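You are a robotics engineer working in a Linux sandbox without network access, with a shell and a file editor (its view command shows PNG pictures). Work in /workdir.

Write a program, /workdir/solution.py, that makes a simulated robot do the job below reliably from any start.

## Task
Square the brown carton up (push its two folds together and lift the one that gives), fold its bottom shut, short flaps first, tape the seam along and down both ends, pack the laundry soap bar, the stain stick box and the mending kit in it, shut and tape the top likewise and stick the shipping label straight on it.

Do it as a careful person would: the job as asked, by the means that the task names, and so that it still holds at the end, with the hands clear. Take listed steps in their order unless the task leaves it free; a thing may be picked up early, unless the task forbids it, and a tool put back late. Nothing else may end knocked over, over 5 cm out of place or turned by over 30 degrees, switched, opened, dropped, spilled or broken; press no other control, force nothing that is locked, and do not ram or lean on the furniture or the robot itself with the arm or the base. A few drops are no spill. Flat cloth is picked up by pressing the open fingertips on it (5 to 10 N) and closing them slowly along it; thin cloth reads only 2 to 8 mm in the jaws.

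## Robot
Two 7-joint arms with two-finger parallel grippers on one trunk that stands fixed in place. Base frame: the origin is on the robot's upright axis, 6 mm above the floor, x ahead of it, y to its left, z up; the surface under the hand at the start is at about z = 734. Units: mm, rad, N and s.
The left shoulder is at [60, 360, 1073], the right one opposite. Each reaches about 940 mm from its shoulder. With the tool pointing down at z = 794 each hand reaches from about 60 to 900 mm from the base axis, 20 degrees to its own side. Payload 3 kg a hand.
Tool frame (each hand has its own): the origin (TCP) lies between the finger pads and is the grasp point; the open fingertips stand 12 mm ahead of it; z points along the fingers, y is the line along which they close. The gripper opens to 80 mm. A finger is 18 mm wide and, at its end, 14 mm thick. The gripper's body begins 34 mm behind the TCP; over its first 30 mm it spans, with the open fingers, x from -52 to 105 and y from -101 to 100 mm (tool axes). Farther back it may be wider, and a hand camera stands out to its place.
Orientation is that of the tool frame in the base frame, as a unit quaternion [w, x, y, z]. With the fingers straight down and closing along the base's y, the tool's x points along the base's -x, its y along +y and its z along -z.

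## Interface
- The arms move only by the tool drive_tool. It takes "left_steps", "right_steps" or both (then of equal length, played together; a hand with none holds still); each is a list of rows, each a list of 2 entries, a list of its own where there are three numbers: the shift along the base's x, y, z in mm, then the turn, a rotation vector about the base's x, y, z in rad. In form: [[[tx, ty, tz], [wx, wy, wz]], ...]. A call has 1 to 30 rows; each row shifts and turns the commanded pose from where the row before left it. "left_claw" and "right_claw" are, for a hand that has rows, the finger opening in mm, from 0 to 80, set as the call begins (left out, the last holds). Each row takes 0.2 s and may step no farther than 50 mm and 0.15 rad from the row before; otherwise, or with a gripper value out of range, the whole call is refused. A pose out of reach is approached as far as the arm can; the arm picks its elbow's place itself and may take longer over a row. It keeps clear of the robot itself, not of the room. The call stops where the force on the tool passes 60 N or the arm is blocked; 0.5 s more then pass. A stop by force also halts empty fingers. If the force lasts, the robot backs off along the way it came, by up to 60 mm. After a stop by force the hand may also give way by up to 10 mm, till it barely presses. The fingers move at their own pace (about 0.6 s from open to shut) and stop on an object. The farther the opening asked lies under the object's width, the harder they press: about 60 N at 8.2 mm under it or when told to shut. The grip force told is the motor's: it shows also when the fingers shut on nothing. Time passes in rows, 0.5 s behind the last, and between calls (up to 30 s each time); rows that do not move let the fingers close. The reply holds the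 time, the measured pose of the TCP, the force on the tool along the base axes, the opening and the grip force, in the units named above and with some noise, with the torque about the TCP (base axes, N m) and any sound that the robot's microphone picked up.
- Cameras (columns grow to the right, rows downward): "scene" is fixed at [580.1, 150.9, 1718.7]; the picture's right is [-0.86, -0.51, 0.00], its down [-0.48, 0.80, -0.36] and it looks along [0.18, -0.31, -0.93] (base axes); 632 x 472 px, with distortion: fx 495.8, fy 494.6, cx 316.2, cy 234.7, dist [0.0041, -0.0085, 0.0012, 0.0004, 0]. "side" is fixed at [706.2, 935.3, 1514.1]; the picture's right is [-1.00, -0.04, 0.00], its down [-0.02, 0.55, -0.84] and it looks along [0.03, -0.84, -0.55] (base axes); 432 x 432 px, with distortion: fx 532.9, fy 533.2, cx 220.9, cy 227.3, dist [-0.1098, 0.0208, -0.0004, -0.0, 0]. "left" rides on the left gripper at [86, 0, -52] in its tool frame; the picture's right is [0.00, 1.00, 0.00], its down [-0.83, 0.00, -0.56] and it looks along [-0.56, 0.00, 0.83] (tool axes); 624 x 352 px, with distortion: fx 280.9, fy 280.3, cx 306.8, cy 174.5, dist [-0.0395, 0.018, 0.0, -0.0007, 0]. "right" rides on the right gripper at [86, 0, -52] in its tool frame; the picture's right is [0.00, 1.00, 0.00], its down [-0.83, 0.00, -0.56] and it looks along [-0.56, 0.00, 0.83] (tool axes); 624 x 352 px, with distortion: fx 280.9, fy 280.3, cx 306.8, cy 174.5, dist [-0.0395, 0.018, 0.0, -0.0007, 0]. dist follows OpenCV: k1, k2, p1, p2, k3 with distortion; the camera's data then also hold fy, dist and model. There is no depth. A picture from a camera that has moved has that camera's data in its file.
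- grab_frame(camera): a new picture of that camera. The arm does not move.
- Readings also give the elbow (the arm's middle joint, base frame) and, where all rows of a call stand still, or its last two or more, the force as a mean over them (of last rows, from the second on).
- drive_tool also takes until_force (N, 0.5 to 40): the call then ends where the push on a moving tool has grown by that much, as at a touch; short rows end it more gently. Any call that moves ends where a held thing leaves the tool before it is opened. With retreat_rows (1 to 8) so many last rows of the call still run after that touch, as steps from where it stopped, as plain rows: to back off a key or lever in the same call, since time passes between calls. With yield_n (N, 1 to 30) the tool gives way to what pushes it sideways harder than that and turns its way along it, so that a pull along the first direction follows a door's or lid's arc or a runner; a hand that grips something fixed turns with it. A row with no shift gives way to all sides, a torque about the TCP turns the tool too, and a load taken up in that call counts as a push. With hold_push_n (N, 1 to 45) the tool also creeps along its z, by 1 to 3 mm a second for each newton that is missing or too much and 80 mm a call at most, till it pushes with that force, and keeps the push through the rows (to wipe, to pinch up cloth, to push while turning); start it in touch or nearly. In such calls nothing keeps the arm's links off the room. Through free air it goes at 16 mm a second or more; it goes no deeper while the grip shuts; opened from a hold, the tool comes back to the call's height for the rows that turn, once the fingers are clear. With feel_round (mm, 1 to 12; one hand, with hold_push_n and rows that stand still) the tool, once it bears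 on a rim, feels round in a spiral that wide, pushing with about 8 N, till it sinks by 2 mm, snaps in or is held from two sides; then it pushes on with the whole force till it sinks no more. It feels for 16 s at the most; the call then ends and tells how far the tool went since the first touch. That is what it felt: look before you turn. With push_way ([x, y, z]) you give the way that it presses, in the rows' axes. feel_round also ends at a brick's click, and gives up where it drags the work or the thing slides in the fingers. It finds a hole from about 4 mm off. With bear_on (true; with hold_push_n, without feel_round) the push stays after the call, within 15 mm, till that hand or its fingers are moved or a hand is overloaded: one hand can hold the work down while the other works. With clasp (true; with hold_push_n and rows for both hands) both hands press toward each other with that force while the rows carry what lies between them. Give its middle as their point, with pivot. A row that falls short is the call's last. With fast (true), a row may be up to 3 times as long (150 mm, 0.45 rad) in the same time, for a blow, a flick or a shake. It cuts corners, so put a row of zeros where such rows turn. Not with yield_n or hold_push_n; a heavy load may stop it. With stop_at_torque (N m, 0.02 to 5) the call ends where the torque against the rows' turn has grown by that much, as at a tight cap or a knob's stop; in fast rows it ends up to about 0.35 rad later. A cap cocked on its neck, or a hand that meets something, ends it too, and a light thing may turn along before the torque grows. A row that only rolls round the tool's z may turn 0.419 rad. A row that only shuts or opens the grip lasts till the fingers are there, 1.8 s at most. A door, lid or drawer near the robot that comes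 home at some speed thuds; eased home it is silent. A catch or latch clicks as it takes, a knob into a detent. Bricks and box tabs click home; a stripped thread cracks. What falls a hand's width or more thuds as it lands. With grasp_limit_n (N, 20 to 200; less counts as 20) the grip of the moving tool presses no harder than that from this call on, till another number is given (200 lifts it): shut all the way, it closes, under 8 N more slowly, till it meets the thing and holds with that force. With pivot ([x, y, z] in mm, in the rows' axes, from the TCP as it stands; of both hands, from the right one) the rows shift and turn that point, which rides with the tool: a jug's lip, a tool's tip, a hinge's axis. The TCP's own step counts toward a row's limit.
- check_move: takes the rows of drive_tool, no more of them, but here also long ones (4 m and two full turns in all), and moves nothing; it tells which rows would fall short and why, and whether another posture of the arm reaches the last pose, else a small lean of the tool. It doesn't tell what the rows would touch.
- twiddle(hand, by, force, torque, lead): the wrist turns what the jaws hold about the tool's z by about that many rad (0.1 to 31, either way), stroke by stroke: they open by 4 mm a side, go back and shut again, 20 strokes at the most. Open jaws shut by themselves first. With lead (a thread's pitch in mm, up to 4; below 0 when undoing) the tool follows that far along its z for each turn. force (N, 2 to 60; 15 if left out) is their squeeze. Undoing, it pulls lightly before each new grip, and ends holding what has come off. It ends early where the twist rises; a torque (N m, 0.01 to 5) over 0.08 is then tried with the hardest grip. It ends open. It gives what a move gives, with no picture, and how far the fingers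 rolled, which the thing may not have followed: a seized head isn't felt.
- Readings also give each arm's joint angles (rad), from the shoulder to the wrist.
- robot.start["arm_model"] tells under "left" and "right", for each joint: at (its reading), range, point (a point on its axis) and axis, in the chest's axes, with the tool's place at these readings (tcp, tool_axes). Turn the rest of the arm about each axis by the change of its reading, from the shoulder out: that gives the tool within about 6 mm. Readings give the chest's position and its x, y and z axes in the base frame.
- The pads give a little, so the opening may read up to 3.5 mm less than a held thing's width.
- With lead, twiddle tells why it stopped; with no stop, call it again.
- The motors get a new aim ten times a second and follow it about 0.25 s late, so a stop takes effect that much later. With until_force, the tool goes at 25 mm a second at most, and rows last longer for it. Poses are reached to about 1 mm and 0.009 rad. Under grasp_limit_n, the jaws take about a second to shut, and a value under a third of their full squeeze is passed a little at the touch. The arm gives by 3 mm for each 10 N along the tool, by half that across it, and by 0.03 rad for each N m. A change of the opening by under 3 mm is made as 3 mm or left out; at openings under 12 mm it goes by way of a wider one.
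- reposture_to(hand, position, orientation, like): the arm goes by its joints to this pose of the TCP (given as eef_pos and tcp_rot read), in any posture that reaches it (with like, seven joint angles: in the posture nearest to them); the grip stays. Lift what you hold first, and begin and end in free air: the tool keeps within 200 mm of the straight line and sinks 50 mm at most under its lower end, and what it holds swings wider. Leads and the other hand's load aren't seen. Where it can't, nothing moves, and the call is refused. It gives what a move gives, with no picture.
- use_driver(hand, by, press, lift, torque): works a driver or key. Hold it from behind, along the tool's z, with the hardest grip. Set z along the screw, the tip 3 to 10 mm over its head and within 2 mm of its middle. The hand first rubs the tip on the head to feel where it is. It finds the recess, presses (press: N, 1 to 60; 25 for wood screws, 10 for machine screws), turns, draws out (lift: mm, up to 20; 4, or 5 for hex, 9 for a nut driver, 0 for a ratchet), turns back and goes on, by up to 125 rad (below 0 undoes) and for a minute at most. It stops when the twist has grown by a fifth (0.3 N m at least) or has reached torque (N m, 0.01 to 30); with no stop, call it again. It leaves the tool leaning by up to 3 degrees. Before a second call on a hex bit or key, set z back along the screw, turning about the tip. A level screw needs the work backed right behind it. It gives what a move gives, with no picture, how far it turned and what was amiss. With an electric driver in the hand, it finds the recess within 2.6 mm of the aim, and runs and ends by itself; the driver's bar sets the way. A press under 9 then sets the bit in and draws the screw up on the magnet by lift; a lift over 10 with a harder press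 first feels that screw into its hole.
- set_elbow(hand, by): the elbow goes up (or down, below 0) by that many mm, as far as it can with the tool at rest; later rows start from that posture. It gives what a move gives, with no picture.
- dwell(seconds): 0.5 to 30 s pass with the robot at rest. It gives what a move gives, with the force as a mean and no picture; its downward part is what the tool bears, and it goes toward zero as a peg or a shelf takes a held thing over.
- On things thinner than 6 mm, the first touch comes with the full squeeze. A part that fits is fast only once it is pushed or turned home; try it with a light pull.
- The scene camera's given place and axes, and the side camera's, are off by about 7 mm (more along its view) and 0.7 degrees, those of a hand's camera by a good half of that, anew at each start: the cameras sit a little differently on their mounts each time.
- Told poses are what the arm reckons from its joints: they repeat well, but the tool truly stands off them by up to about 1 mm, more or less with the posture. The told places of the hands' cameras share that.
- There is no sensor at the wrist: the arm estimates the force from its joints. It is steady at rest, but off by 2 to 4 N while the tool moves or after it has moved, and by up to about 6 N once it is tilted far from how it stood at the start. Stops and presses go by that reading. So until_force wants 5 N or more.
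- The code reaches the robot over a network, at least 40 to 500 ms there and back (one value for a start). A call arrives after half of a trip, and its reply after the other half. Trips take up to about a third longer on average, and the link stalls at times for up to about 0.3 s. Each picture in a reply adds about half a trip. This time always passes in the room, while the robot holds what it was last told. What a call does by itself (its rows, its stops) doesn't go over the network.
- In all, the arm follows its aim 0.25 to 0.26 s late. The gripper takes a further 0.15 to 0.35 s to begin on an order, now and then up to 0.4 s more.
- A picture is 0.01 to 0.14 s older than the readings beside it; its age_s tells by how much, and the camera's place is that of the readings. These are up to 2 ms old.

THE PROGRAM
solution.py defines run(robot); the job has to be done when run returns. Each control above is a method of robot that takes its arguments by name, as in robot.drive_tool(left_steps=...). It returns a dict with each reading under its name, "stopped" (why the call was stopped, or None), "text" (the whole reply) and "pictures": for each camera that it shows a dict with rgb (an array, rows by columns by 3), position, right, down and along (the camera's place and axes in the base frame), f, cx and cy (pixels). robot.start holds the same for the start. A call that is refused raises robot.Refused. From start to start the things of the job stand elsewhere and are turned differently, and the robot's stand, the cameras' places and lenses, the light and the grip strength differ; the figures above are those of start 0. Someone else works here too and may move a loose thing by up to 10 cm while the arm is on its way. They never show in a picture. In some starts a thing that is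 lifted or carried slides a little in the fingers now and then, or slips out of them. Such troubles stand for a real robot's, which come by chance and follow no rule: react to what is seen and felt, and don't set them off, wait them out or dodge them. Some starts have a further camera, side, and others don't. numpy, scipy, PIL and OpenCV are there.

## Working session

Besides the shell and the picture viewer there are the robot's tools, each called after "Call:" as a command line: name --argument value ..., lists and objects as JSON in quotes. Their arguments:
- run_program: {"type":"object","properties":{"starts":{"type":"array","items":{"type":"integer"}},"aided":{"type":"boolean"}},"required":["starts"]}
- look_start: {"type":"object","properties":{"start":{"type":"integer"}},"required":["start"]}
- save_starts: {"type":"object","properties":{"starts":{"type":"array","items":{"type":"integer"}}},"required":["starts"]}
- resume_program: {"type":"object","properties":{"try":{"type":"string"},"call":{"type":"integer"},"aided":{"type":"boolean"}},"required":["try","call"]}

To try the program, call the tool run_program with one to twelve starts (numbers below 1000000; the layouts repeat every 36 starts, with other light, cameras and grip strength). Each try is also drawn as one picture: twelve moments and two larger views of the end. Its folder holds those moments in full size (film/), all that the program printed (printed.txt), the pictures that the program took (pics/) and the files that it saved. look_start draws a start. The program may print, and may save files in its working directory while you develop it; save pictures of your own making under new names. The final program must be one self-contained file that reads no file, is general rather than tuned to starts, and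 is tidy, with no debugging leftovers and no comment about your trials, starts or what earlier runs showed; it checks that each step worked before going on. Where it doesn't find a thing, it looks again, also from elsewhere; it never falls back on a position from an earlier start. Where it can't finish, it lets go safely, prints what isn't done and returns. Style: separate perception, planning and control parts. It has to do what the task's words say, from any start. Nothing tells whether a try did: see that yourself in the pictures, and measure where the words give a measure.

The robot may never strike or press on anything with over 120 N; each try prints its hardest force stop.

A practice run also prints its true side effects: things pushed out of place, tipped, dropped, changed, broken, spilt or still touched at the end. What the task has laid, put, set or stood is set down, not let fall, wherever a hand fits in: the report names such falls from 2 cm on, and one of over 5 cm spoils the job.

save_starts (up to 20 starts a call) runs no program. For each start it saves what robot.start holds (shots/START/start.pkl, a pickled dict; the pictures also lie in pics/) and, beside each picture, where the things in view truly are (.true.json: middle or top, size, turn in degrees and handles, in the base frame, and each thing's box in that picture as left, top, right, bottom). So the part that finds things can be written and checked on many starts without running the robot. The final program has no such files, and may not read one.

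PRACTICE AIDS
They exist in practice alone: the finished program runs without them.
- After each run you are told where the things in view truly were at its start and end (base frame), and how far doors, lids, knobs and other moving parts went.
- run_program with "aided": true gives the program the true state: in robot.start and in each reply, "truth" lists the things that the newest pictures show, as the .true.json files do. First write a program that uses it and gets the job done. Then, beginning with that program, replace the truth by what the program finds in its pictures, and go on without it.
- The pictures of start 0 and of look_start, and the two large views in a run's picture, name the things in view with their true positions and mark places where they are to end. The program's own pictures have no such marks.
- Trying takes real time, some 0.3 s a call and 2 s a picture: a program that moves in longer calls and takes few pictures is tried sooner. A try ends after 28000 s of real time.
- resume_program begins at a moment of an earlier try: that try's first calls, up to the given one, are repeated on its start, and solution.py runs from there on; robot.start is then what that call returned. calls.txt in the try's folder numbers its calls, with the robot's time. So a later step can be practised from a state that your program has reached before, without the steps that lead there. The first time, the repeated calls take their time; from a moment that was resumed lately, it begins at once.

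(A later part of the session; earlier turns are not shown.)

```bash
cd /workdir && wc -l src/*.py && ls runs | tail -15
```

```text
   119 src/00_head.py
   549 src/10_vision.py
   217 src/20_poses.py
   632 src/25_plan.py
   379 src/30_control.py
   602 src/40_job.py
  2498 total
090_start27
091_start27
092_start27
093_start26
093_start37
093_start39
093_start43
093_start51
093_start52
093_start53
093_start54
093_start55
093_start57
093_start59
093_start61
```

```bash
cd /workdir && grep -n "^class \|^def \|    def " src/30_control.py src/40_job.py src/25_plan.py | head -200
```

```text
src/30_control.py:7:class Stopped(Failure):
src/30_control.py:11:class FellShort(Failure):
src/30_control.py:15:class Missing(Failure):
src/30_control.py:19:class Slipped(Failure):
src/30_control.py:23:def along(way, part):
src/30_control.py:29:def rows_between(start, goal, step, twist):
src/30_control.py:33:class Arms:
src/30_control.py:38:    def __init__(self, robot, planner):
src/30_control.py:44:    def pose(self, hand):
src/30_control.py:48:    def force(self, hand):
src/30_control.py:51:    def joints(self, hand):
src/30_control.py:54:    def gap(self, hand):
src/30_control.py:57:    def squeeze(self, hand):
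src/30_control.py:65:    def holds(self, hand):
src/30_control.py:68:    def idle(self):
src/30_control.py:73:    def sounds(self):
src/30_control.py:78:    def _note(self, reading):
src/30_control.py:82:    def _on_aim(self, hand):
src/30_control.py:85:    def move(self, ways, step=45., twist=.14, rest=0, jaws=None, **options):
src/30_control.py:119:    def go(self, hand, *poses, **options):
src/30_control.py:122:    def shift(self, hands, by, **options):
src/30_control.py:125:    def jaws(self, hand, gap, limit=200):
src/30_control.py:128:    def _exact_gap(self, hand):
src/30_control.py:137:    def open_in_step(self, hand, wide):
src/30_control.py:145:    def grip_lightly(self, hand, width):
src/30_control.py:155:    def raise_elbow(self, hand):
src/30_control.py:161:    def wait(self, seconds):
src/30_control.py:165:    def press(self, hand, force, reach):
src/30_control.py:174:    def _reposture(self, hand, pose, joints):
src/30_control.py:180:    def obstacles(self, moving, without=()):
src/30_control.py:185:    def _cross(self, strokes, without, twist, jaws):
src/30_control.py:197:    def travel(self, *strokes, above=0., without=(), twist=.14, open_jaws=True):
src/30_control.py:217:    def set_down(self, stroke, name):
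src/30_control.py:225:    def parking(self, hand):
src/30_control.py:228:    def park(self):
src/30_control.py:232:class Eyes:
src/30_control.py:235:    def __init__(self, robot, arms):
src/30_control.py:241:    def snap(self, hand):
src/30_control.py:248:    def look(self, target, azimuths, pitch, distance):
src/30_control.py:257:    def survey(self):
src/30_control.py:276:    def _take_stock(self, views, height_doubt):
src/30_control.py:288:    def _touch_table(self, views):
src/30_control.py:301:    def _new_doubt(self, pose, view):
src/30_control.py:307:    def update(self, views, *names):
src/30_control.py:323:    def _place(self, name, pose):
src/30_control.py:328:    def lies_between_fingers(self, hand, name, pose):
src/30_control.py:333:    def hangs_well(self, hand, name, pose):
src/30_control.py:337:    def seek(self, name):
src/30_control.py:354:    def round_carton(self, height):
src/30_control.py:358:    def measure_standing(self, height, long_flaps=(), short_flaps=()):
src/30_control.py:369:    def laid_label(self):
src/30_control.py:372:    def taped(self, height):
src/40_job.py:7:def needed(plan, what):
src/40_job.py:13:def both(frame, pose_of, stations):
src/40_job.py:17:class Job:
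src/40_job.py:18:    def __init__(self, robot):
src/40_job.py:28:    def carton(self):
src/40_job.py:31:    def steps(self):
src/40_job.py:48:    def drag(self, name, plan):
src/40_job.py:59:    def lay_flat(self, name):
src/40_job.py:76:    def make_room(self):
src/40_job.py:94:    def look_over_flat_carton(self):
src/40_job.py:101:    def square_up(self):
src/40_job.py:110:    def open_out(self, x, slide):
src/40_job.py:112:        def folds(angles, off=0.):
src/40_job.py:126:    def set_creases(self, x):
src/40_job.py:148:    def rack_over(self, x, angle, hold):
src/40_job.py:158:    def tumble(self, plan, size):
src/40_job.py:164:        def clasp(middles, off):
src/40_job.py:167:        def squeeze():
src/40_job.py:184:    def stand_up(self):
src/40_job.py:189:    def turn_over(self):
src/40_job.py:197:    def swing_to(self, goal, height, short_flaps=()):
src/40_job.py:219:    def fold_short_flaps(self, height):
src/40_job.py:224:        def flaps(angles):
src/40_job.py:239:    def fold_long_flaps(self, height):
src/40_job.py:240:        def flaps(angles, radius=55):
src/40_job.py:255:    def free_gun(self):
src/40_job.py:265:    def grip_gun(self):
src/40_job.py:283:    def put_gun(self, place, hold):
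src/40_job.py:293:    def move_gun(self, place):
src/40_job.py:301:    def flip_gun(self, plan):
src/40_job.py:315:    def tape(self, height):
src/40_job.py:333:    def return_gun(self):
src/40_job.py:340:    def hold_flaps_shut(self, height):
src/40_job.py:347:    def run_tape(self, height, hold):
src/40_job.py:355:        def roll(stations, lift=0., twist=0., step=4):
src/40_job.py:360:        def check_running():
src/40_job.py:364:        def roll_on_end(stations, sense, free, lift=0.):
src/40_job.py:399:    def pack(self):
src/40_job.py:419:    def pack_good(self, name, plan, loose):
src/40_job.py:455:    def take_good(self, name, pose, grip, wide):
src/40_job.py:479:    def stow(self, name, way):
src/40_job.py:492:    def gather(self, packed):
src/40_job.py:511:    def look_inside(self):
src/40_job.py:516:    def stick_label(self):
src/40_job.py:529:    def take_label(self):
src/40_job.py:545:    def bring_label(self, swing):
src/40_job.py:555:    def lay_label(self, way):
src/40_job.py:572:    def smooth_label(self, label):
src/40_job.py:580:    def withdraw(self):
src/40_job.py:593:def run(robot):
src/25_plan.py:23:def finger_balls(gap):
src/25_plan.py:28:def carried(balls, pose):
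src/25_plan.py:32:def edge_balls(size, bottom):
src/25_plan.py:40:class Box(namedtuple("Box", "pose low high rounding", defaults=(0,))):
src/25_plan.py:41:    def distance(self, points):
src/25_plan.py:42:        def outside(beyond):
src/25_plan.py:50:class Scene:
src/25_plan.py:53:    def __init__(self):
src/25_plan.py:62:    def set_carton(self, pose, size):
src/25_plan.py:66:    def obstacles(self, *without):
src/25_plan.py:73:    def in_the_open(self, point):
src/25_plan.py:78:    def overhang(self, pose, size):
src/25_plan.py:84:class Arm:
src/25_plan.py:89:    def __init__(self, start, hand):
src/25_plan.py:97:    def forward(self, joints):
src/25_plan.py:108:    def solve(self, places, rotations, joints, rounds):
src/25_plan.py:126:    def roll_to(self, rotations, joints):
src/25_plan.py:132:    def follow(self, places, rotations):
src/25_plan.py:143:    def _follow_from(self, seed, places, rotations):
src/25_plan.py:155:    def wrist_balls(self, joints):
src/25_plan.py:163:def stacked(ways):
src/25_plan.py:167:def slants(*leans):
src/25_plan.py:172:def shortfall(value, wanted):
src/25_plan.py:177:class Planner:
src/25_plan.py:183:    def __init__(self, start, scene):
src/25_plan.py:187:    def _room(self, centres, radii, obstacles, floor=True):
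src/25_plan.py:191:    def _hand_room(self, stroke, places, rotations, obstacles, floor=True):
src/25_plan.py:193:        def centres(balls):
src/25_plan.py:202:    def _arm_cost(self, strokes, obstacles):
src/25_plan.py:212:    def choose(self, options, strokes_of, obstacles, cost_of=lambda option: 0, room=20, least=0):
src/25_plan.py:218:        def charge(batch, cost_of_strokes):
src/25_plan.py:224:        def hand_cost(strokes):
src/25_plan.py:240:    def _body_room(self, stroke, postures, obstacles):
src/25_plan.py:249:    def route(self, stroke, start, joints, obstacles):
src/25_plan.py:275:    def can_swing(self, stroke, joints, wanted, obstacles):
src/25_plan.py:280:    def viewpoint(self, hand, target, azimuths, pitch, distance, obstacles):
src/25_plan.py:287:    def table_touch(self, is_bare):
src/25_plan.py:294:    def dragging_carton(self, shift):
src/25_plan.py:302:    def _squaring_strokes(self, carton, x, slide):
src/25_plan.py:308:    def squaring(self, shifts, without=()):
src/25_plan.py:313:        def strokes_of(option):
src/25_plan.py:320:        def cost_of(option):
src/25_plan.py:329:    def making_room(self):
src/25_plan.py:339:    def room_left_by(self, name, pose, strokes):
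src/25_plan.py:344:    def _places(self, yaws, reach=(120, 150), pitch=30):
src/25_plan.py:350:    def _place_cost(self, pose, size):
src/25_plan.py:354:    def _footprint(self, *poses):
src/25_plan.py:357:    def _distance(self, hand, point):
src/25_plan.py:360:    def short_flap_facing(self, hand, pose):
src/25_plan.py:364:    def _short_flap_strokes(self, pose, height):
src/25_plan.py:368:    def _tumble_strokes(self, start, goal, size, way, contact, roll):
src/25_plan.py:378:    def standing_up(self):
src/25_plan.py:382:        def strokes_of(option):
src/25_plan.py:392:    def flipping(self, half, way=None):
src/25_plan.py:401:    def tape_stroke(self, carton, height, hold):
src/25_plan.py:406:    def gun_grip(self):
src/25_plan.py:413:    def gun_flipping(self):
src/25_plan.py:418:        def strokes_of(option):
src/25_plan.py:422:        def cost_of(option):
src/25_plan.py:428:    def gun_aside(self, strokes):
src/25_plan.py:433:        def cost_of(place):
src/25_plan.py:440:    def taping_place(self, height):
src/25_plan.py:444:        def beside_gun(pose):
src/25_plan.py:451:        def cost_of(pose):
src/25_plan.py:456:        def best(places):
src/25_plan.py:464:    def gun_grip_apart(self):
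src/25_plan.py:472:    def _room_beside(self, carton, height, stroke):
src/25_plan.py:476:    def packing_place(self):
src/25_plan.py:480:        def strokes_of(option):
src/25_plan.py:485:        def cost_of(option):
src/25_plan.py:495:    def turning(self, goal, height):
src/25_plan.py:500:        def way_of(via, angle):
src/25_plan.py:504:        def strokes_of(option):
src/25_plan.py:508:        def cost_of(way):
src/25_plan.py:525:    def _grip_stroke(self, hand, name, pose, end, lean, play):
src/25_plan.py:530:    def good_grip(self, hand, name):
src/25_plan.py:534:    def toppling(self, name):
src/25_plan.py:543:        def strokes_of(option):
src/25_plan.py:551:    def dragging_free(self, packer, name):
src/25_plan.py:556:    def dragging_gun(self):
src/25_plan.py:558:        def strokes_there(gun, _):
src/25_plan.py:564:    def dragging_aside(self, name, strokes):
src/25_plan.py:569:    def _dragging(self, name, variants, strokes_there, cost_there):
src/25_plan.py:579:        def strokes_of(option):
src/25_plan.py:583:        def cost_of(option):
src/25_plan.py:587:        def press_of(option):
src/25_plan.py:592:        def press_cost(option):
src/25_plan.py:607:    def label_spot(self):
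src/25_plan.py:610:    def labelling(self):
src/25_plan.py:612:        def strokes_of(swing):
src/25_plan.py:618:    def steadying_beside(self, obstacles):
src/25_plan.py:625:    def smoothing(self, label):
src/25_plan.py:627:        def strokes_of(option):
```

```bash
cd /workdir && cat src/40_job.py
```

```text
# ----------------------------------------------------------------------------
# The job
# ----------------------------------------------------------------------------

def needed(plan, what):
    if plan is None:
        raise Failure(f"no way was found to {what}")
    return plan


def both(frame, pose_of, stations):
    return {hand: [frame @ pose_of(hand, station) for station in stations] for hand in HANDS}


class Job:
    def __init__(self, robot):
        self.scene = Scene()
        self.planner = Planner(robot.start, self.scene)
        self.arms = Arms(robot, self.planner)
        self.eyes = Eyes(robot, self.arms)
        self.gun_home = None
        self.packer = None
        self.inside = None

    @property
    def carton(self):
        return self.scene.poses[CARTON]

    def steps(self):
        return [("find the things", self.eyes.survey),
                ("square the carton up", self.square_up),
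                ("stand it bottom up", self.stand_up),
                ("fold the bottom's short flaps", lambda: self.fold_short_flaps(OPEN_HEIGHT)),
                ("fold the bottom's long flaps", lambda: self.fold_long_flaps(OPEN_HEIGHT)),
                ("tape the bottom", lambda: self.tape(OPEN_HEIGHT)),
                ("turn the carton over", self.turn_over),
                ("pack the goods", self.pack),
                ("fold the top's short flaps", lambda: self.fold_short_flaps(SHUT_HEIGHT)),
                ("fold the top's long flaps", lambda: self.fold_long_flaps(SHUT_HEIGHT)),
                ("tape the top", lambda: self.tape(SHUT_HEIGHT)),
                ("stick the label on", self.stick_label),
                ("put the tape gun back", self.return_gun)]

    # Sliding things along the table

    def drag(self, name, plan):
        """Presses on a thing and draws it to the place that the plan has chosen."""
        goal, (stroke,) = needed(plan, f"shift the {name}")
        arms, hand, start = self.arms, stroke.hand, stroke.poses[0]
        arms.travel(stroke, above=40)
        arms.go(hand, start + 3 * Z, step=8, rest=2)
        if arms.press(hand, {CARTON: 14, GUN: 12}.get(name, 4), 16):
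            arms.go(hand, stroke.poses[-1] + (arms.aim[hand].p - start.p), step=10, twist=.06)
            self.scene.poses[name] = goal
        arms.shift([hand], 60 * Z, step=20)

    def lay_flat(self, name):
        """Lays a thing that has fallen on its usual face again."""
        for _ in range(10):
            upright = self.scene.poses[name].R[2, 2]
            if upright > .5:
                return
            if upright > -.5 and (plan := self.planner.toppling(name)):
                stroke, = plan.strokes
                self.arms.travel(stroke, above=70)
                self.arms.go(stroke.hand, *stroke.poses, stroke.poses[-1] + 70 * Z, step=12)
            elif upright < -.5 and (plan := self.planner.gun_flipping()):
                self.flip_gun(plan)
            else:
                self.drag(name, self.planner.dragging_gun() if name == GUN else None)
            self.eyes.seek(name)
        raise Failure(f"the {name} could not be laid flat")

    def make_room(self):
        """Shifts the flat carton, and what else is in the way, till the hands fit beside its folds."""
        for _ in range(12):
            plan = self.planner.squaring([0 * X])
            if plan:
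                return plan
            in_the_way, plan = self.planner.making_room()
            for name in in_the_way:
                if name == GUN:
                    self.move_gun(needed(self.planner.gun_aside(plan.strokes), "lay the tape gun aside").option)
                else:
                    self.drag(name, self.planner.dragging_aside(name, plan.strokes))
                    self.eyes.seek(name)
            if not in_the_way:
                self.drag(CARTON, self.planner.dragging_carton(plan.option[0]))
            self.look_over_flat_carton()
        raise Failure("no room could be made beside the carton's folds")

    def look_over_flat_carton(self):
        views = [view for hand, y in zip(HANDS, (130, -270))
                 for view in self.eyes.look(self.carton(0, y, 0), {hand: (0, -25 * SIDE[hand])}, 66, 360)]
        self.eyes.update(views, CARTON, GUN, *GOODS)

    # Squaring

    def square_up(self):
        for _ in range(5):
            plan = self.make_room()
            self.arms.travel(*plan.strokes[1:3], above=110)
            if not self.eyes.update([self.eyes.snap(hand) for hand in HANDS], CARTON, GUN, *GOODS):
                self.open_out(*plan.option[1:])
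                return self.set_creases(plan.option[1])
        raise Failure("the things round the carton do not stay put")

    def open_out(self, x, slide):
        """Pushes the folds together and lifts the right one till the walls stand upright."""
        def folds(angles, off=0.):
            return both(self.carton, lambda hand, angle: raising(x, angle, slide, off)[hand], angles)

        self.arms.move({hand: [way[0] + 12 * Z] for hand, way in folds([2], 16).items()}, step=12)
        self.arms.move(folds([2], 16), step=4)
        self.arms.move(folds([2]), step=3)
        angles = np.linspace(4, 80, 30)
        for _ in range(3):
            with contextlib.suppress(Stopped):
                self.arms.move(folds(angles))
                return self.scene.set_carton(self.carton @ Pose(-Y * slide), Planner.TUBE)
            angles = angles[[pose.p[2] > self.arms.pose("right").p[2] - 6 for pose in folds(angles)["right"]]]
        raise Failure("the carton does not open")

    def set_creases(self, x):
        """Racks the opened tube past square, one way or the other, until it rests square."""
        arms, angle = self.arms, 80
        for hold, tolerance in ((60, 2), (90, 2.5), (120, 4), (120, 6)):
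            arms.go("right", self.carton @ racking(x, angle), step=3, twist=.04)
            if angle < 90:
                self.rack_over(x, angle, hold)
            else:
                arms.go("right", *[self.carton @ racking(x, a) for a in np.linspace(angle, 90 - (angle - 90) * (hold - 90) / 30, 5)], step=8)
                arms.shift(["right"], 24 * Z, step=3)
            arms.shift(["right"], 50 * Z, step=25)
            pose, angle = needed(fit_tube(self.eyes.round_carton(80), self.carton), "see the opened carton")
            self.scene.set_carton(pose, Planner.TUBE)
            if abs(angle - 90) < tolerance:
                return
            left, right = Stroke("left", [pose @ backing(x, angle, 14)], 36), Stroke("right", [pose @ racking(x, angle, 3, 6)])
            arms.travel(*([left, right] if angle < 90 else [right]), above=50)
            if angle < 90:
                arms.go("left", *left.poses, pose @ backing(x, angle, 2), step=6)
            arms.go("right", *right.poses, step=10)
        raise Failure("the carton does not stay square")

    def rack_over(self, x, angle, hold):
        arms, tube, angles = self.arms, self.carton, np.linspace(angle, 100, 9)
        arms.move({"left": [tube @ backing(x, a) for a in angles], "right": [tube @ racking(x, a) for a in angles]}, step=8)
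        arms.go("left", *[arms.aim["left"] + tube.R @ away for away in (vec(0, 55, 110), vec(0, 165, 170))], step=25)
        arms.go("right", *[tube @ racking(x, a) for a in range(105, 136, 5)], step=10)
        arms.wait(hold)
        arms.go("right", *[tube @ racking(x, a, 6, 0) for a in range(130, 79, -5)], step=10)

    # Turning the carton

    def tumble(self, plan, size):
        """Clasps the carton between the hands, gives it a quarter turn and sets it down."""
        goal, way, contact, roll = plan.option
        grip = Pose(contact, turn(Y * rad(roll)))
        resting = tumbling(self.carton, goal, size, way, 0)

        def clasp(middles, off):
            return {hand: [middle @ grip @ clasping(hand, size[1] / 2 + off) for middle in middles] for hand in HANDS}

        def squeeze():
            return (self.arms.force("left") - self.arms.force("right")) @ self.carton.R[:, 1] / 2

        self.arms.travel(*plan.strokes[1:3])
        self.arms.move(clasp(resting[:1], 6), step=6, rest=2)
        free = squeeze()
        for off in range(-5, -18, -2):
            self.arms.move(clasp(resting[:1], off), step=3, rest=2)
            if squeeze() - free > 6.5:
                break
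        else:
            raise Failure("the hands do not get hold of the carton")
        self.arms.move(clasp(tumbling(self.carton, goal, size, way, 20), off), step=20, twist=.09)
        self.arms.move(clasp([resting[-1] + -1.5 * Z], off), step=3)
        self.arms.move(clasp([resting[-1] + -1.5 * Z], 22), step=5)
        self.scene.set_carton(goal, size[::-1])

    def stand_up(self):
        self.tumble(needed(self.planner.standing_up(), "stand the carton up"), Planner.TUBE)
        self.scene.set_carton(self.carton @ flat(0, 0, 0, np.pi / 2), Planner.STANDING + FLAP * Z)
        self.eyes.measure_standing(OPEN_HEIGHT, (0, 0), (0, 0))

    def turn_over(self):
        plan = needed(self.planner.flipping(0), "turn the carton over")
        self.tumble(plan, Planner.STANDING)
        self.tumble(needed(self.planner.flipping(1, plan.option[1]), "turn the carton over"), Planner.STANDING[::-1])
        self.eyes.measure_standing(SHUT_HEIGHT, (0, 0), (0, 0))
        goal, self.packer = needed(self.planner.packing_place(), "reach into the carton").option
        self.swing_to(goal, SHUT_HEIGHT, (0, 0))

    def swing_to(self, goal, height, short_flaps=()):
        """Slides and turns the standing carton by a raised long flap, lifted a little lest the carton trip."""
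        arms = self.arms
        for _ in range(4):
            stroke, = needed(self.planner.turning(goal, height), "turn the carton round").strokes
            hand, pinch = stroke.hand, stroke.poses[0].inverse() @ self.carton
            arms.travel(stroke, above=55)
            arms.go(hand, stroke.poses[0], step=15)
            arms.jaws(hand, 0, limit=25)
            with contextlib.suppress(Slipped):
                arms.go(hand, *[pose + 5 * Z for pose in stroke.poses], stroke.poses[-1], step=18, twist=.1)
            arms.jaws(hand, 40)
            reached = arms.pose(hand) @ pinch
            arms.shift([hand], 60 * Z, step=25)
            self.scene.poses[CARTON] = flat(*reached.p[:2], goal.p[2], goal.yaw + wrap(reached.yaw - goal.yaw, np.pi))
            self.eyes.measure_standing(height, (0, 0), short_flaps)
            if rows_between(self.carton, goal, 25, .15) < 1:
                return
        raise Failure("the carton does not follow the hand")

    # Flaps

    def fold_short_flaps(self, height):
        """Bends the short flaps far in, together lest the carton slide, for as long as it takes till they rest level."""
        arms = self.arms
        facing = {hand: self.planner.short_flap_facing(hand, self.carton) for hand in HANDS}

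        def flaps(angles):
            return both(self.carton, lambda hand, angle: on_short_flap(hand, facing[hand], height, angle), angles)

        for bend, hold, least in ((155, 6, 88), (158, 10, 87), (162, 20, 85), (166, 40, 80)):
            arms.travel(*[Stroke(hand, way) for hand, way in flaps((-22, 90, 160)).items()], above=60)
            arms.move(flaps([-22]), step=20)
            arms.move(flaps(np.linspace(-10, bend, 22)))
            arms.wait(hold)
            arms.move(flaps(range(140, 49, -15)))
            arms.shift(HANDS, 90 * Z, step=25)
            views = self.eyes.measure_standing(height, (0, 0))[1]
            if min(short_flap_angle(views, self.carton, height, side) for side in (1, -1)) >= least:
                return
        raise Failure("the short flaps do not stay folded")

    def fold_long_flaps(self, height):
        def flaps(angles, radius=55):
            return both(self.carton, lambda hand, angle: on_long_flap(hand, height, angle, radius), angles)

        self.swing_to(needed(self.planner.taping_place(height), "tape the carton").option, height)
        self.arms.travel(*[Stroke(hand, way, 60) for hand, way in flaps((-28, 95), 65).items()])
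        self.arms.move(flaps(range(-10, 31, 8), 62), rest=2)
        self.arms.move(flaps(np.linspace(38, 97, 9)), rest=2)
        self.arms.wait(15)
        self.arms.move(flaps(range(85, 9, -15)))
        self.arms.shift(HANDS, 60 * Z, step=25)
        if min(self.eyes.measure_standing(height, (50, 50))[0].long_flaps) < 30:
            raise Failure("the long flaps do not stay folded")

    # Tape

    def free_gun(self):
        """Draws the gun into the open if it cannot be gripped where it lies; gives the plan of the grip."""
        for _ in range(4):
            self.lay_flat(GUN)
            if plan := self.planner.gun_grip():
                return plan
            self.drag(GUN, self.planner.dragging_gun())
            self.eyes.seek(GUN)
        raise Failure("the tape gun cannot be reached")

    def grip_gun(self):
        """Grips the gun by its handle; gives the hand's pose in the gun's frame."""
        for _ in range(5):
            plan = self.free_gun()
            self.arms.travel(plan.strokes[0])
            if self.eyes.update([self.eyes.snap("right")], GUN):
                self.gun_home = None
                continue
            grip = self.scene.poses[GUN] @ plan.option
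            self.arms.go("right", grip + 45 * Z, grip, step=12)
            self.arms.jaws("right", 0)
            if 16 < self.arms.gap("right") < 28:
                self.gun_home = self.gun_home or self.scene.poses[GUN]
                return plan.option
            self.arms.jaws("right", 56)
            self.arms.shift(["right"], 90 * Z, step=20)
        raise Failure("the tape gun could not be gripped")

    def put_gun(self, place, hold):
        """Lays the gun down; tells whether it was in the fingers till then."""
        with contextlib.suppress(Slipped):
            if self.arms.holds("right"):
                self.arms.set_down(Stroke("right", [place @ hold], 56, carried(GUN_BALLS, hold.inverse())), GUN)
                self.scene.poses[GUN] = place
                return True
        self.scene.poses[GUN] = flat(*self.arms.pose("right").p[:2], self.scene.table, place.yaw)
        return False

    def move_gun(self, place):
        hold = self.grip_gun()
        with contextlib.suppress(Slipped):
            self.arms.shift(["right"], 90 * Z, step=20)
        if not self.put_gun(place, hold):
            self.eyes.seek(GUN)
            self.free_gun()

    def flip_gun(self, plan):
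        """Lifts the gun by its handle's end, so lightly that it swings down, and lays it on its other side."""
        arms, (raising_way, laying_way) = self.arms, gun_flip(self.scene.poses[GUN], *plan.option)
        arms.travel(plan.strokes[1], above=70)
        if not arms.go("right", raising_way[0], step=5, until_force=10):
            arms.jaws("right", 0, limit=20)
            with contextlib.suppress(Slipped):
                arms.go("right", *raising_way, step=18)
                arms.travel(Stroke("right", laying_way, 22, HANGING_GUN_BALLS), without=[GUN], twist=.09, open_jaws=False)
                arms.go("right", *laying_way, step=12, twist=.06)
            arms.jaws("right", 56)
            self.scene.poses[GUN] = plan.option[0]
        arms.shift(["right"], 70 * Z, step=20)

    def tape(self, height):
        for _ in range(8):
            self.hold_flaps_shut(height)
            try:
                hold = self.grip_gun()
                with contextlib.suppress(Failure):
                    self.run_tape(height, hold)
                laid = self.put_gun(self.scene.poses[GUN] if height == OPEN_HEIGHT else self.gun_home, hold)
            finally:
                self.arms.shift(["left"], 90 * Z, step=15)
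                self.scene.set_carton(self.carton, (2 * HALF_LONG, 2 * HALF_WIDE, height + 60))
            if not laid:
                self.eyes.seek(GUN)
                self.free_gun()
            if self.eyes.taped(height):
                return
        raise Failure("the tape does not cover the seam and both ends")

    def return_gun(self):
        for _ in range(7):
            if rows_between(self.scene.poses[GUN], self.gun_home, 20, .2) < 1:
                return
            self.move_gun(self.gun_home)
        raise Failure("the tape gun is not back in its place")

    def hold_flaps_shut(self, height):
        arms, top = self.arms, self.carton + Z * height
        arms.travel(Stroke("left", [top @ straddling(0), top @ steadying("left", 0)]), above=95)
        arms.go("left", top @ straddling(10), step=10)
        arms.go("left", top @ straddling(-12), step=4, rest=2)
        self.scene.set_carton(self.carton, (2 * HALF_LONG, 2 * HALF_WIDE, height))

    def run_tape(self, height, hold):
        """Rolls the gun up the far end, along the seam and down the near end, feeling for each face, and cuts.

        Pressing on an end turns the handle between weak fingers, so the hand twists ahead till the tape is heard to take
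        or the roller is felt to bear.
        """
        arms, top, gap = self.arms, self.carton + Z * height, self.arms.gap("right")

        def roll(stations, lift=0., twist=0., step=4):
            way = [top @ (gun_at(*station) + lift * Z) @ twisted(hold, twist) for station in stations]
            arms.go("right", *way, step=step, twist=.05, rest=2)
            return arms.force("right") @ top.R

        def check_running():
            if "rip" not in (sounds := arms.sounds()) or "snap" in sounds:
                raise Failure("the tape did not run along the seam")

        def roll_on_end(stations, sense, free, lift=0.):
            enough = 5 if "rip" in arms.sounds() else 7.5
            for twist in TAPE_TWISTS:
                if sense * (free - roll(stations[:1], lift, sense * twist))[0] > enough or "rip" in arms.sounds():
                    return roll(stations, lift, sense * min(1.4 * twist + .5, twist + 5))
            raise Failure("the tape does not take")

        arms.shift(["right"], 90 * Z, step=20)
        arms.travel(self.planner.tape_stroke(self.carton, height, hold), without=[GUN], twist=.11, open_jaws=False)
        free = roll(TAPE_APPROACH, step=25)
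        arms.sounds()
        roll_on_end(TAPE_UP, -1, free)
        free, lift = roll(TAPE_OVER), 0
        for station in TAPE_ON:
            lift += np.clip((roll([station], lift) - free)[2] - 11, -12, 12) / 2.6
        check_running()
        arms.go("left", top @ straddling(15), top @ (straddling(40) + 80 * Y), top @ steadying("left", 25), step=20)
        arms.go("left", top @ steadying("left", -9), step=5, rest=2)
        arms.raise_elbow("right")
        roll(TAPE_ALONG, lift, step=9)
        check_running()
        free = roll(TAPE_ROUND[:2], lift)
        arms.sounds()
        roll(TAPE_ROUND[2:], lift)
        roll_on_end(TAPE_DOWN, 1, free, lift)
        twist = min(np.degrees((arms.gap("right") - gap) / 20), 12)
        for station in TAPE_CUT:
            roll([station], lift, twist)
            if "snap" in arms.sounds():
                break
        roll(TAPE_LEAVE[:1], lift)
        roll(TAPE_LEAVE[1:], step=25)

    # Packing

    def pack(self):
        waiting = list(GOODS)
        for _ in range(25):
            for name in waiting:
                self.lay_flat(name)
            names = waiting[:-1] or waiting
            plans = {name: self.planner.good_grip(self.packer, name) for name in names}
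            name = next((name for name in names if plans[name]), None)
            if name is None:
                self.drag(names[0], self.planner.dragging_free(self.packer, names[0]))
                self.eyes.seek(names[0])
            elif self.pack_good(name, plans[name], waiting):
                waiting.remove(name)
                del self.scene.poses[name]
                if waiting:
                    self.gather([name for name in GOODS if name not in waiting])
            if not waiting:
                return
        raise Failure("not packed: " + ", ".join(waiting))

    def pack_good(self, name, plan, loose):
        """One attempt to bring a good into the carton; tells whether it then lies there."""
        arms, hand, (end, lean, play) = self.arms, self.packer, plan.option
        arms.travel(plan.strokes[0]._replace(gap=80))
        known = self.scene.poses[name]
        if self.eyes.update([self.eyes.snap(hand)], *loose):
            return False
        seen = self.scene.poses[name]
        pose, hold = flat(*seen.p, known.yaw + wrap(seen.yaw - known.yaw, np.pi) + end), holding_good(name, lean)
        load = carried(edge_balls(GOODS[name], 0), hold.inverse())
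        way = [self.carton @ station for station in stowing(name, len(GOODS) - len(loose), hand)]
        stowed = False
        try:
            if not self.take_good(name, pose, pose @ hold, GOODS[name][1] + play):
                self.eyes.seek(name)
                return False
            arms.travel(Stroke(hand, way, GOODS[name][1], load), without=[name], twist=.11, open_jaws=False)
            if self.eyes.hangs_well(hand, name, arms.pose(hand) @ hold.inverse()):
                stowed = self.stow(name, way)
        except (Slipped, Stopped):
            pass
        finally:
            with contextlib.suppress(Slipped):
                if arms.holds(hand):
                    arms.set_down(Stroke(hand, [pose @ hold], GOODS[name][1] + play, load), name)
        self.look_inside()
        if len(seen_in_carton(name, self.inside, self.carton)) or (stowed and name == SOAP):
            return True
        try:
            self.eyes.seek(name)
        except Missing:
            if stowed:
                return True
            raise
        return False

    def take_good(self, name, pose, grip, wide):
        """Grips a good, the boxes as lightly as the jaws allow, and lifts it; tells whether it is held."""
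        arms, hand, width = self.arms, self.packer, GOODS[name][1]
        for kept in (.75, .75, 0):
            arms.go(hand, grip + 65 * Z, step=20, jaws={hand: wide})
            if name != SOAP:
                arms.open_in_step(hand, wide)
            arms.go(hand, grip + 24 * Z, step=20, rest=2, jaws={hand: wide})
            if arms.go(hand, grip, step=4, until_force=7) or not self.eyes.lies_between_fingers(hand, name, pose):
                break
            if name == SOAP:
                arms.jaws(hand, width - 2.5)
            else:
                arms.grip_lightly(hand, width)
            least = max(kept * arms.squeeze(hand), .6)
            arms.go(hand, grip + 12 * Z, step=3, rest=5)
            if arms.squeeze(hand) >= least:
                arms.go(hand, grip + 45 * Z, step=10)
                return True
            arms.go(hand, grip + Z, step=4)
            arms.jaws(hand, wide)
        arms.go(hand, grip + 45 * Z, step=10)
        return False

    def stow(self, name, way):
        """Lets a good go in the carton; tells whether it was held all the way."""
        arms, hand = self.arms, self.packer
        try:
            with contextlib.suppress(Slipped):
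                arms.go(hand, *way[:-1], step=10, rest=1)
                arms.go(hand, way[-1], step=3, until_force=7)
            held = arms.holds(hand)
            arms.jaws(hand, GOODS[name][1] + 7)
            return held
        finally:
            arms.go(hand, *[pose for pose in way[-2:1:-1] if pose.p[2] > arms.aim[hand].p[2]], way[2] + 60 * Z, step=12)

    def gather(self, packed):
        """Draws the goods toward the carton's middle till the short flaps can swing past them.

        A closing finger draws a good along, while the hand's body at the end wall keeps the carton from following.
        """
        arms, hand = self.arms, self.packer
        for _ in range(4):
            edge = max((x for name in packed for x, _, _ in seen_in_carton(name, self.inside, self.carton)), key=abs, default=0)
            if abs(edge) <= 52:
                return
            way, gap = gathering(edge)
            way = [self.carton @ pose for pose in way]
            arms.travel(Stroke(hand, way, gap))
            arms.go(hand, *way, step=12, rest=2)
            if arms.press(hand, 4, 14):
                arms.jaws(hand, 13)
            arms.go(hand, arms.aim[hand] + 15 * Z, *way[-2::-1], step=12)
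            self.look_inside()

    def look_inside(self):
        self.inside = needed(self.eyes.look(self.carton.p, {self.packer: (0, 30, -30)}, 84, 340) or None, "look into the carton")[0]

    # Label

    def stick_label(self):
        swing, slip = self.take_label()
        root = label_root(swing)
        for _ in range(3):
            self.lay_label([self.planner.label_spot() @ pose @ root @ (root @ slip).inverse() for pose in laying(swing)])
            if (laid := self.eyes.laid_label()) or not (slip := self.bring_label(swing)):
                break
        self.arms.jaws("left", 80)
        self.smooth_label(laid or self.planner.label_spot())
        laid = self.eyes.laid_label()
        if laid is None or abs(wrap(laid.yaw - self.carton.yaw, np.pi)) > rad(6):
            raise Failure("the label is not seen lying straight on the carton")

    def take_label(self):
        """Peels the label off and brings it over the carton; gives the hand's swing and the label's slip in it."""
        arms = self.arms
        for _ in range(4):
            self.eyes.seek(LABEL)
            swing, (stroke,) = needed(self.planner.labelling(), "take the label")
            peel = [self.scene.poses[LABEL] @ pose for pose in peeling(swing)]
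            arms.travel(stroke)
            arms.go("left", *peel[1:3], step=8)
            arms.jaws("left", 0, limit=25)
            with contextlib.suppress(Slipped):
                arms.go("left", *peel[3:], step=5)
                if slip := self.bring_label(swing):
                    return swing, slip
        raise Failure("the label could not be taken")

    def bring_label(self, swing):
        """Takes the left hand over the carton; gives the label's slip in it, or None if it holds none."""
        arms, spot = self.arms, self.planner.label_spot()
        arms.travel(Stroke("left", [spot @ pose for pose in laying(swing)], 0, LABEL_BALLS), twist=.1, open_jaws=False)
        for azimuths in ((110, 90, 70), (70, 50)):
            views = self.eyes.look(spot.p + 50 * Z, {"right": azimuths}, 60, 280)
            if slip := held_label(arms.pose("left") @ label_root(swing), views):
                return slip
        return None

    def lay_label(self, way):
        """Lays the label, and holds the carton while the finger is drawn off the label's glue, slowly and level.

        The jaws then shut again, so that a label which has stayed on the finger is held and can be laid anew.
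        """
        arms = self.arms
        arms.go("left", *way, step=4, rest=2)
        holding = self.planner.steadying_beside(arms.obstacles(["right"], [CARTON]))
        if holding:
            with contextlib.suppress(FellShort):
                arms.travel(*holding.strokes)
                arms.shift(["right"], -48 * Z, step=6, rest=2)
        arms.jaws("left", 14)
        arms.shift(["left"], self.carton.R @ vec(-45, 0, 8), step=1.6, rest=5)
        arms.jaws("left", 0, limit=25)
        arms.shift(HANDS, 50 * Z, step=15)

    def smooth_label(self, label):
        arms, (stroke,) = self.arms, needed(self.planner.smoothing(label), "press the label down").strokes
        arms.travel(stroke, above=45)
        for pose in stroke.poses:
            arms.go(stroke.hand, pose + 25 * Z, step=20)
            arms.go(stroke.hand, pose + -5 * Z, step=6, rest=3)
            arms.go(stroke.hand, pose + 25 * Z, step=20)

    def withdraw(self):
        """Lowers and lets go whatever is still held, and takes the hands clear."""
        arms = self.arms
        busy = [hand for hand in HANDS if hand not in arms.idle()]
        with contextlib.suppress(Failure, arms.robot.Refused):
            if busy:
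                arms.shift(busy, -400 * Z, step=5, until_force=8)
                for hand in busy:
                    arms.jaws(hand, min(arms.gap(hand) + 30, 80))
        with contextlib.suppress(Failure, arms.robot.Refused):
            arms.park()


def run(robot):
    job = Job(robot)
    steps = job.steps()
    for done, (_, step) in enumerate(steps):
        try:
            step()
        except Exception as trouble:
            print(f"Stopped: {trouble}. Not done: " + "; ".join(name for name, _ in steps[done:]) + ".")
            break
    job.withdraw()
```

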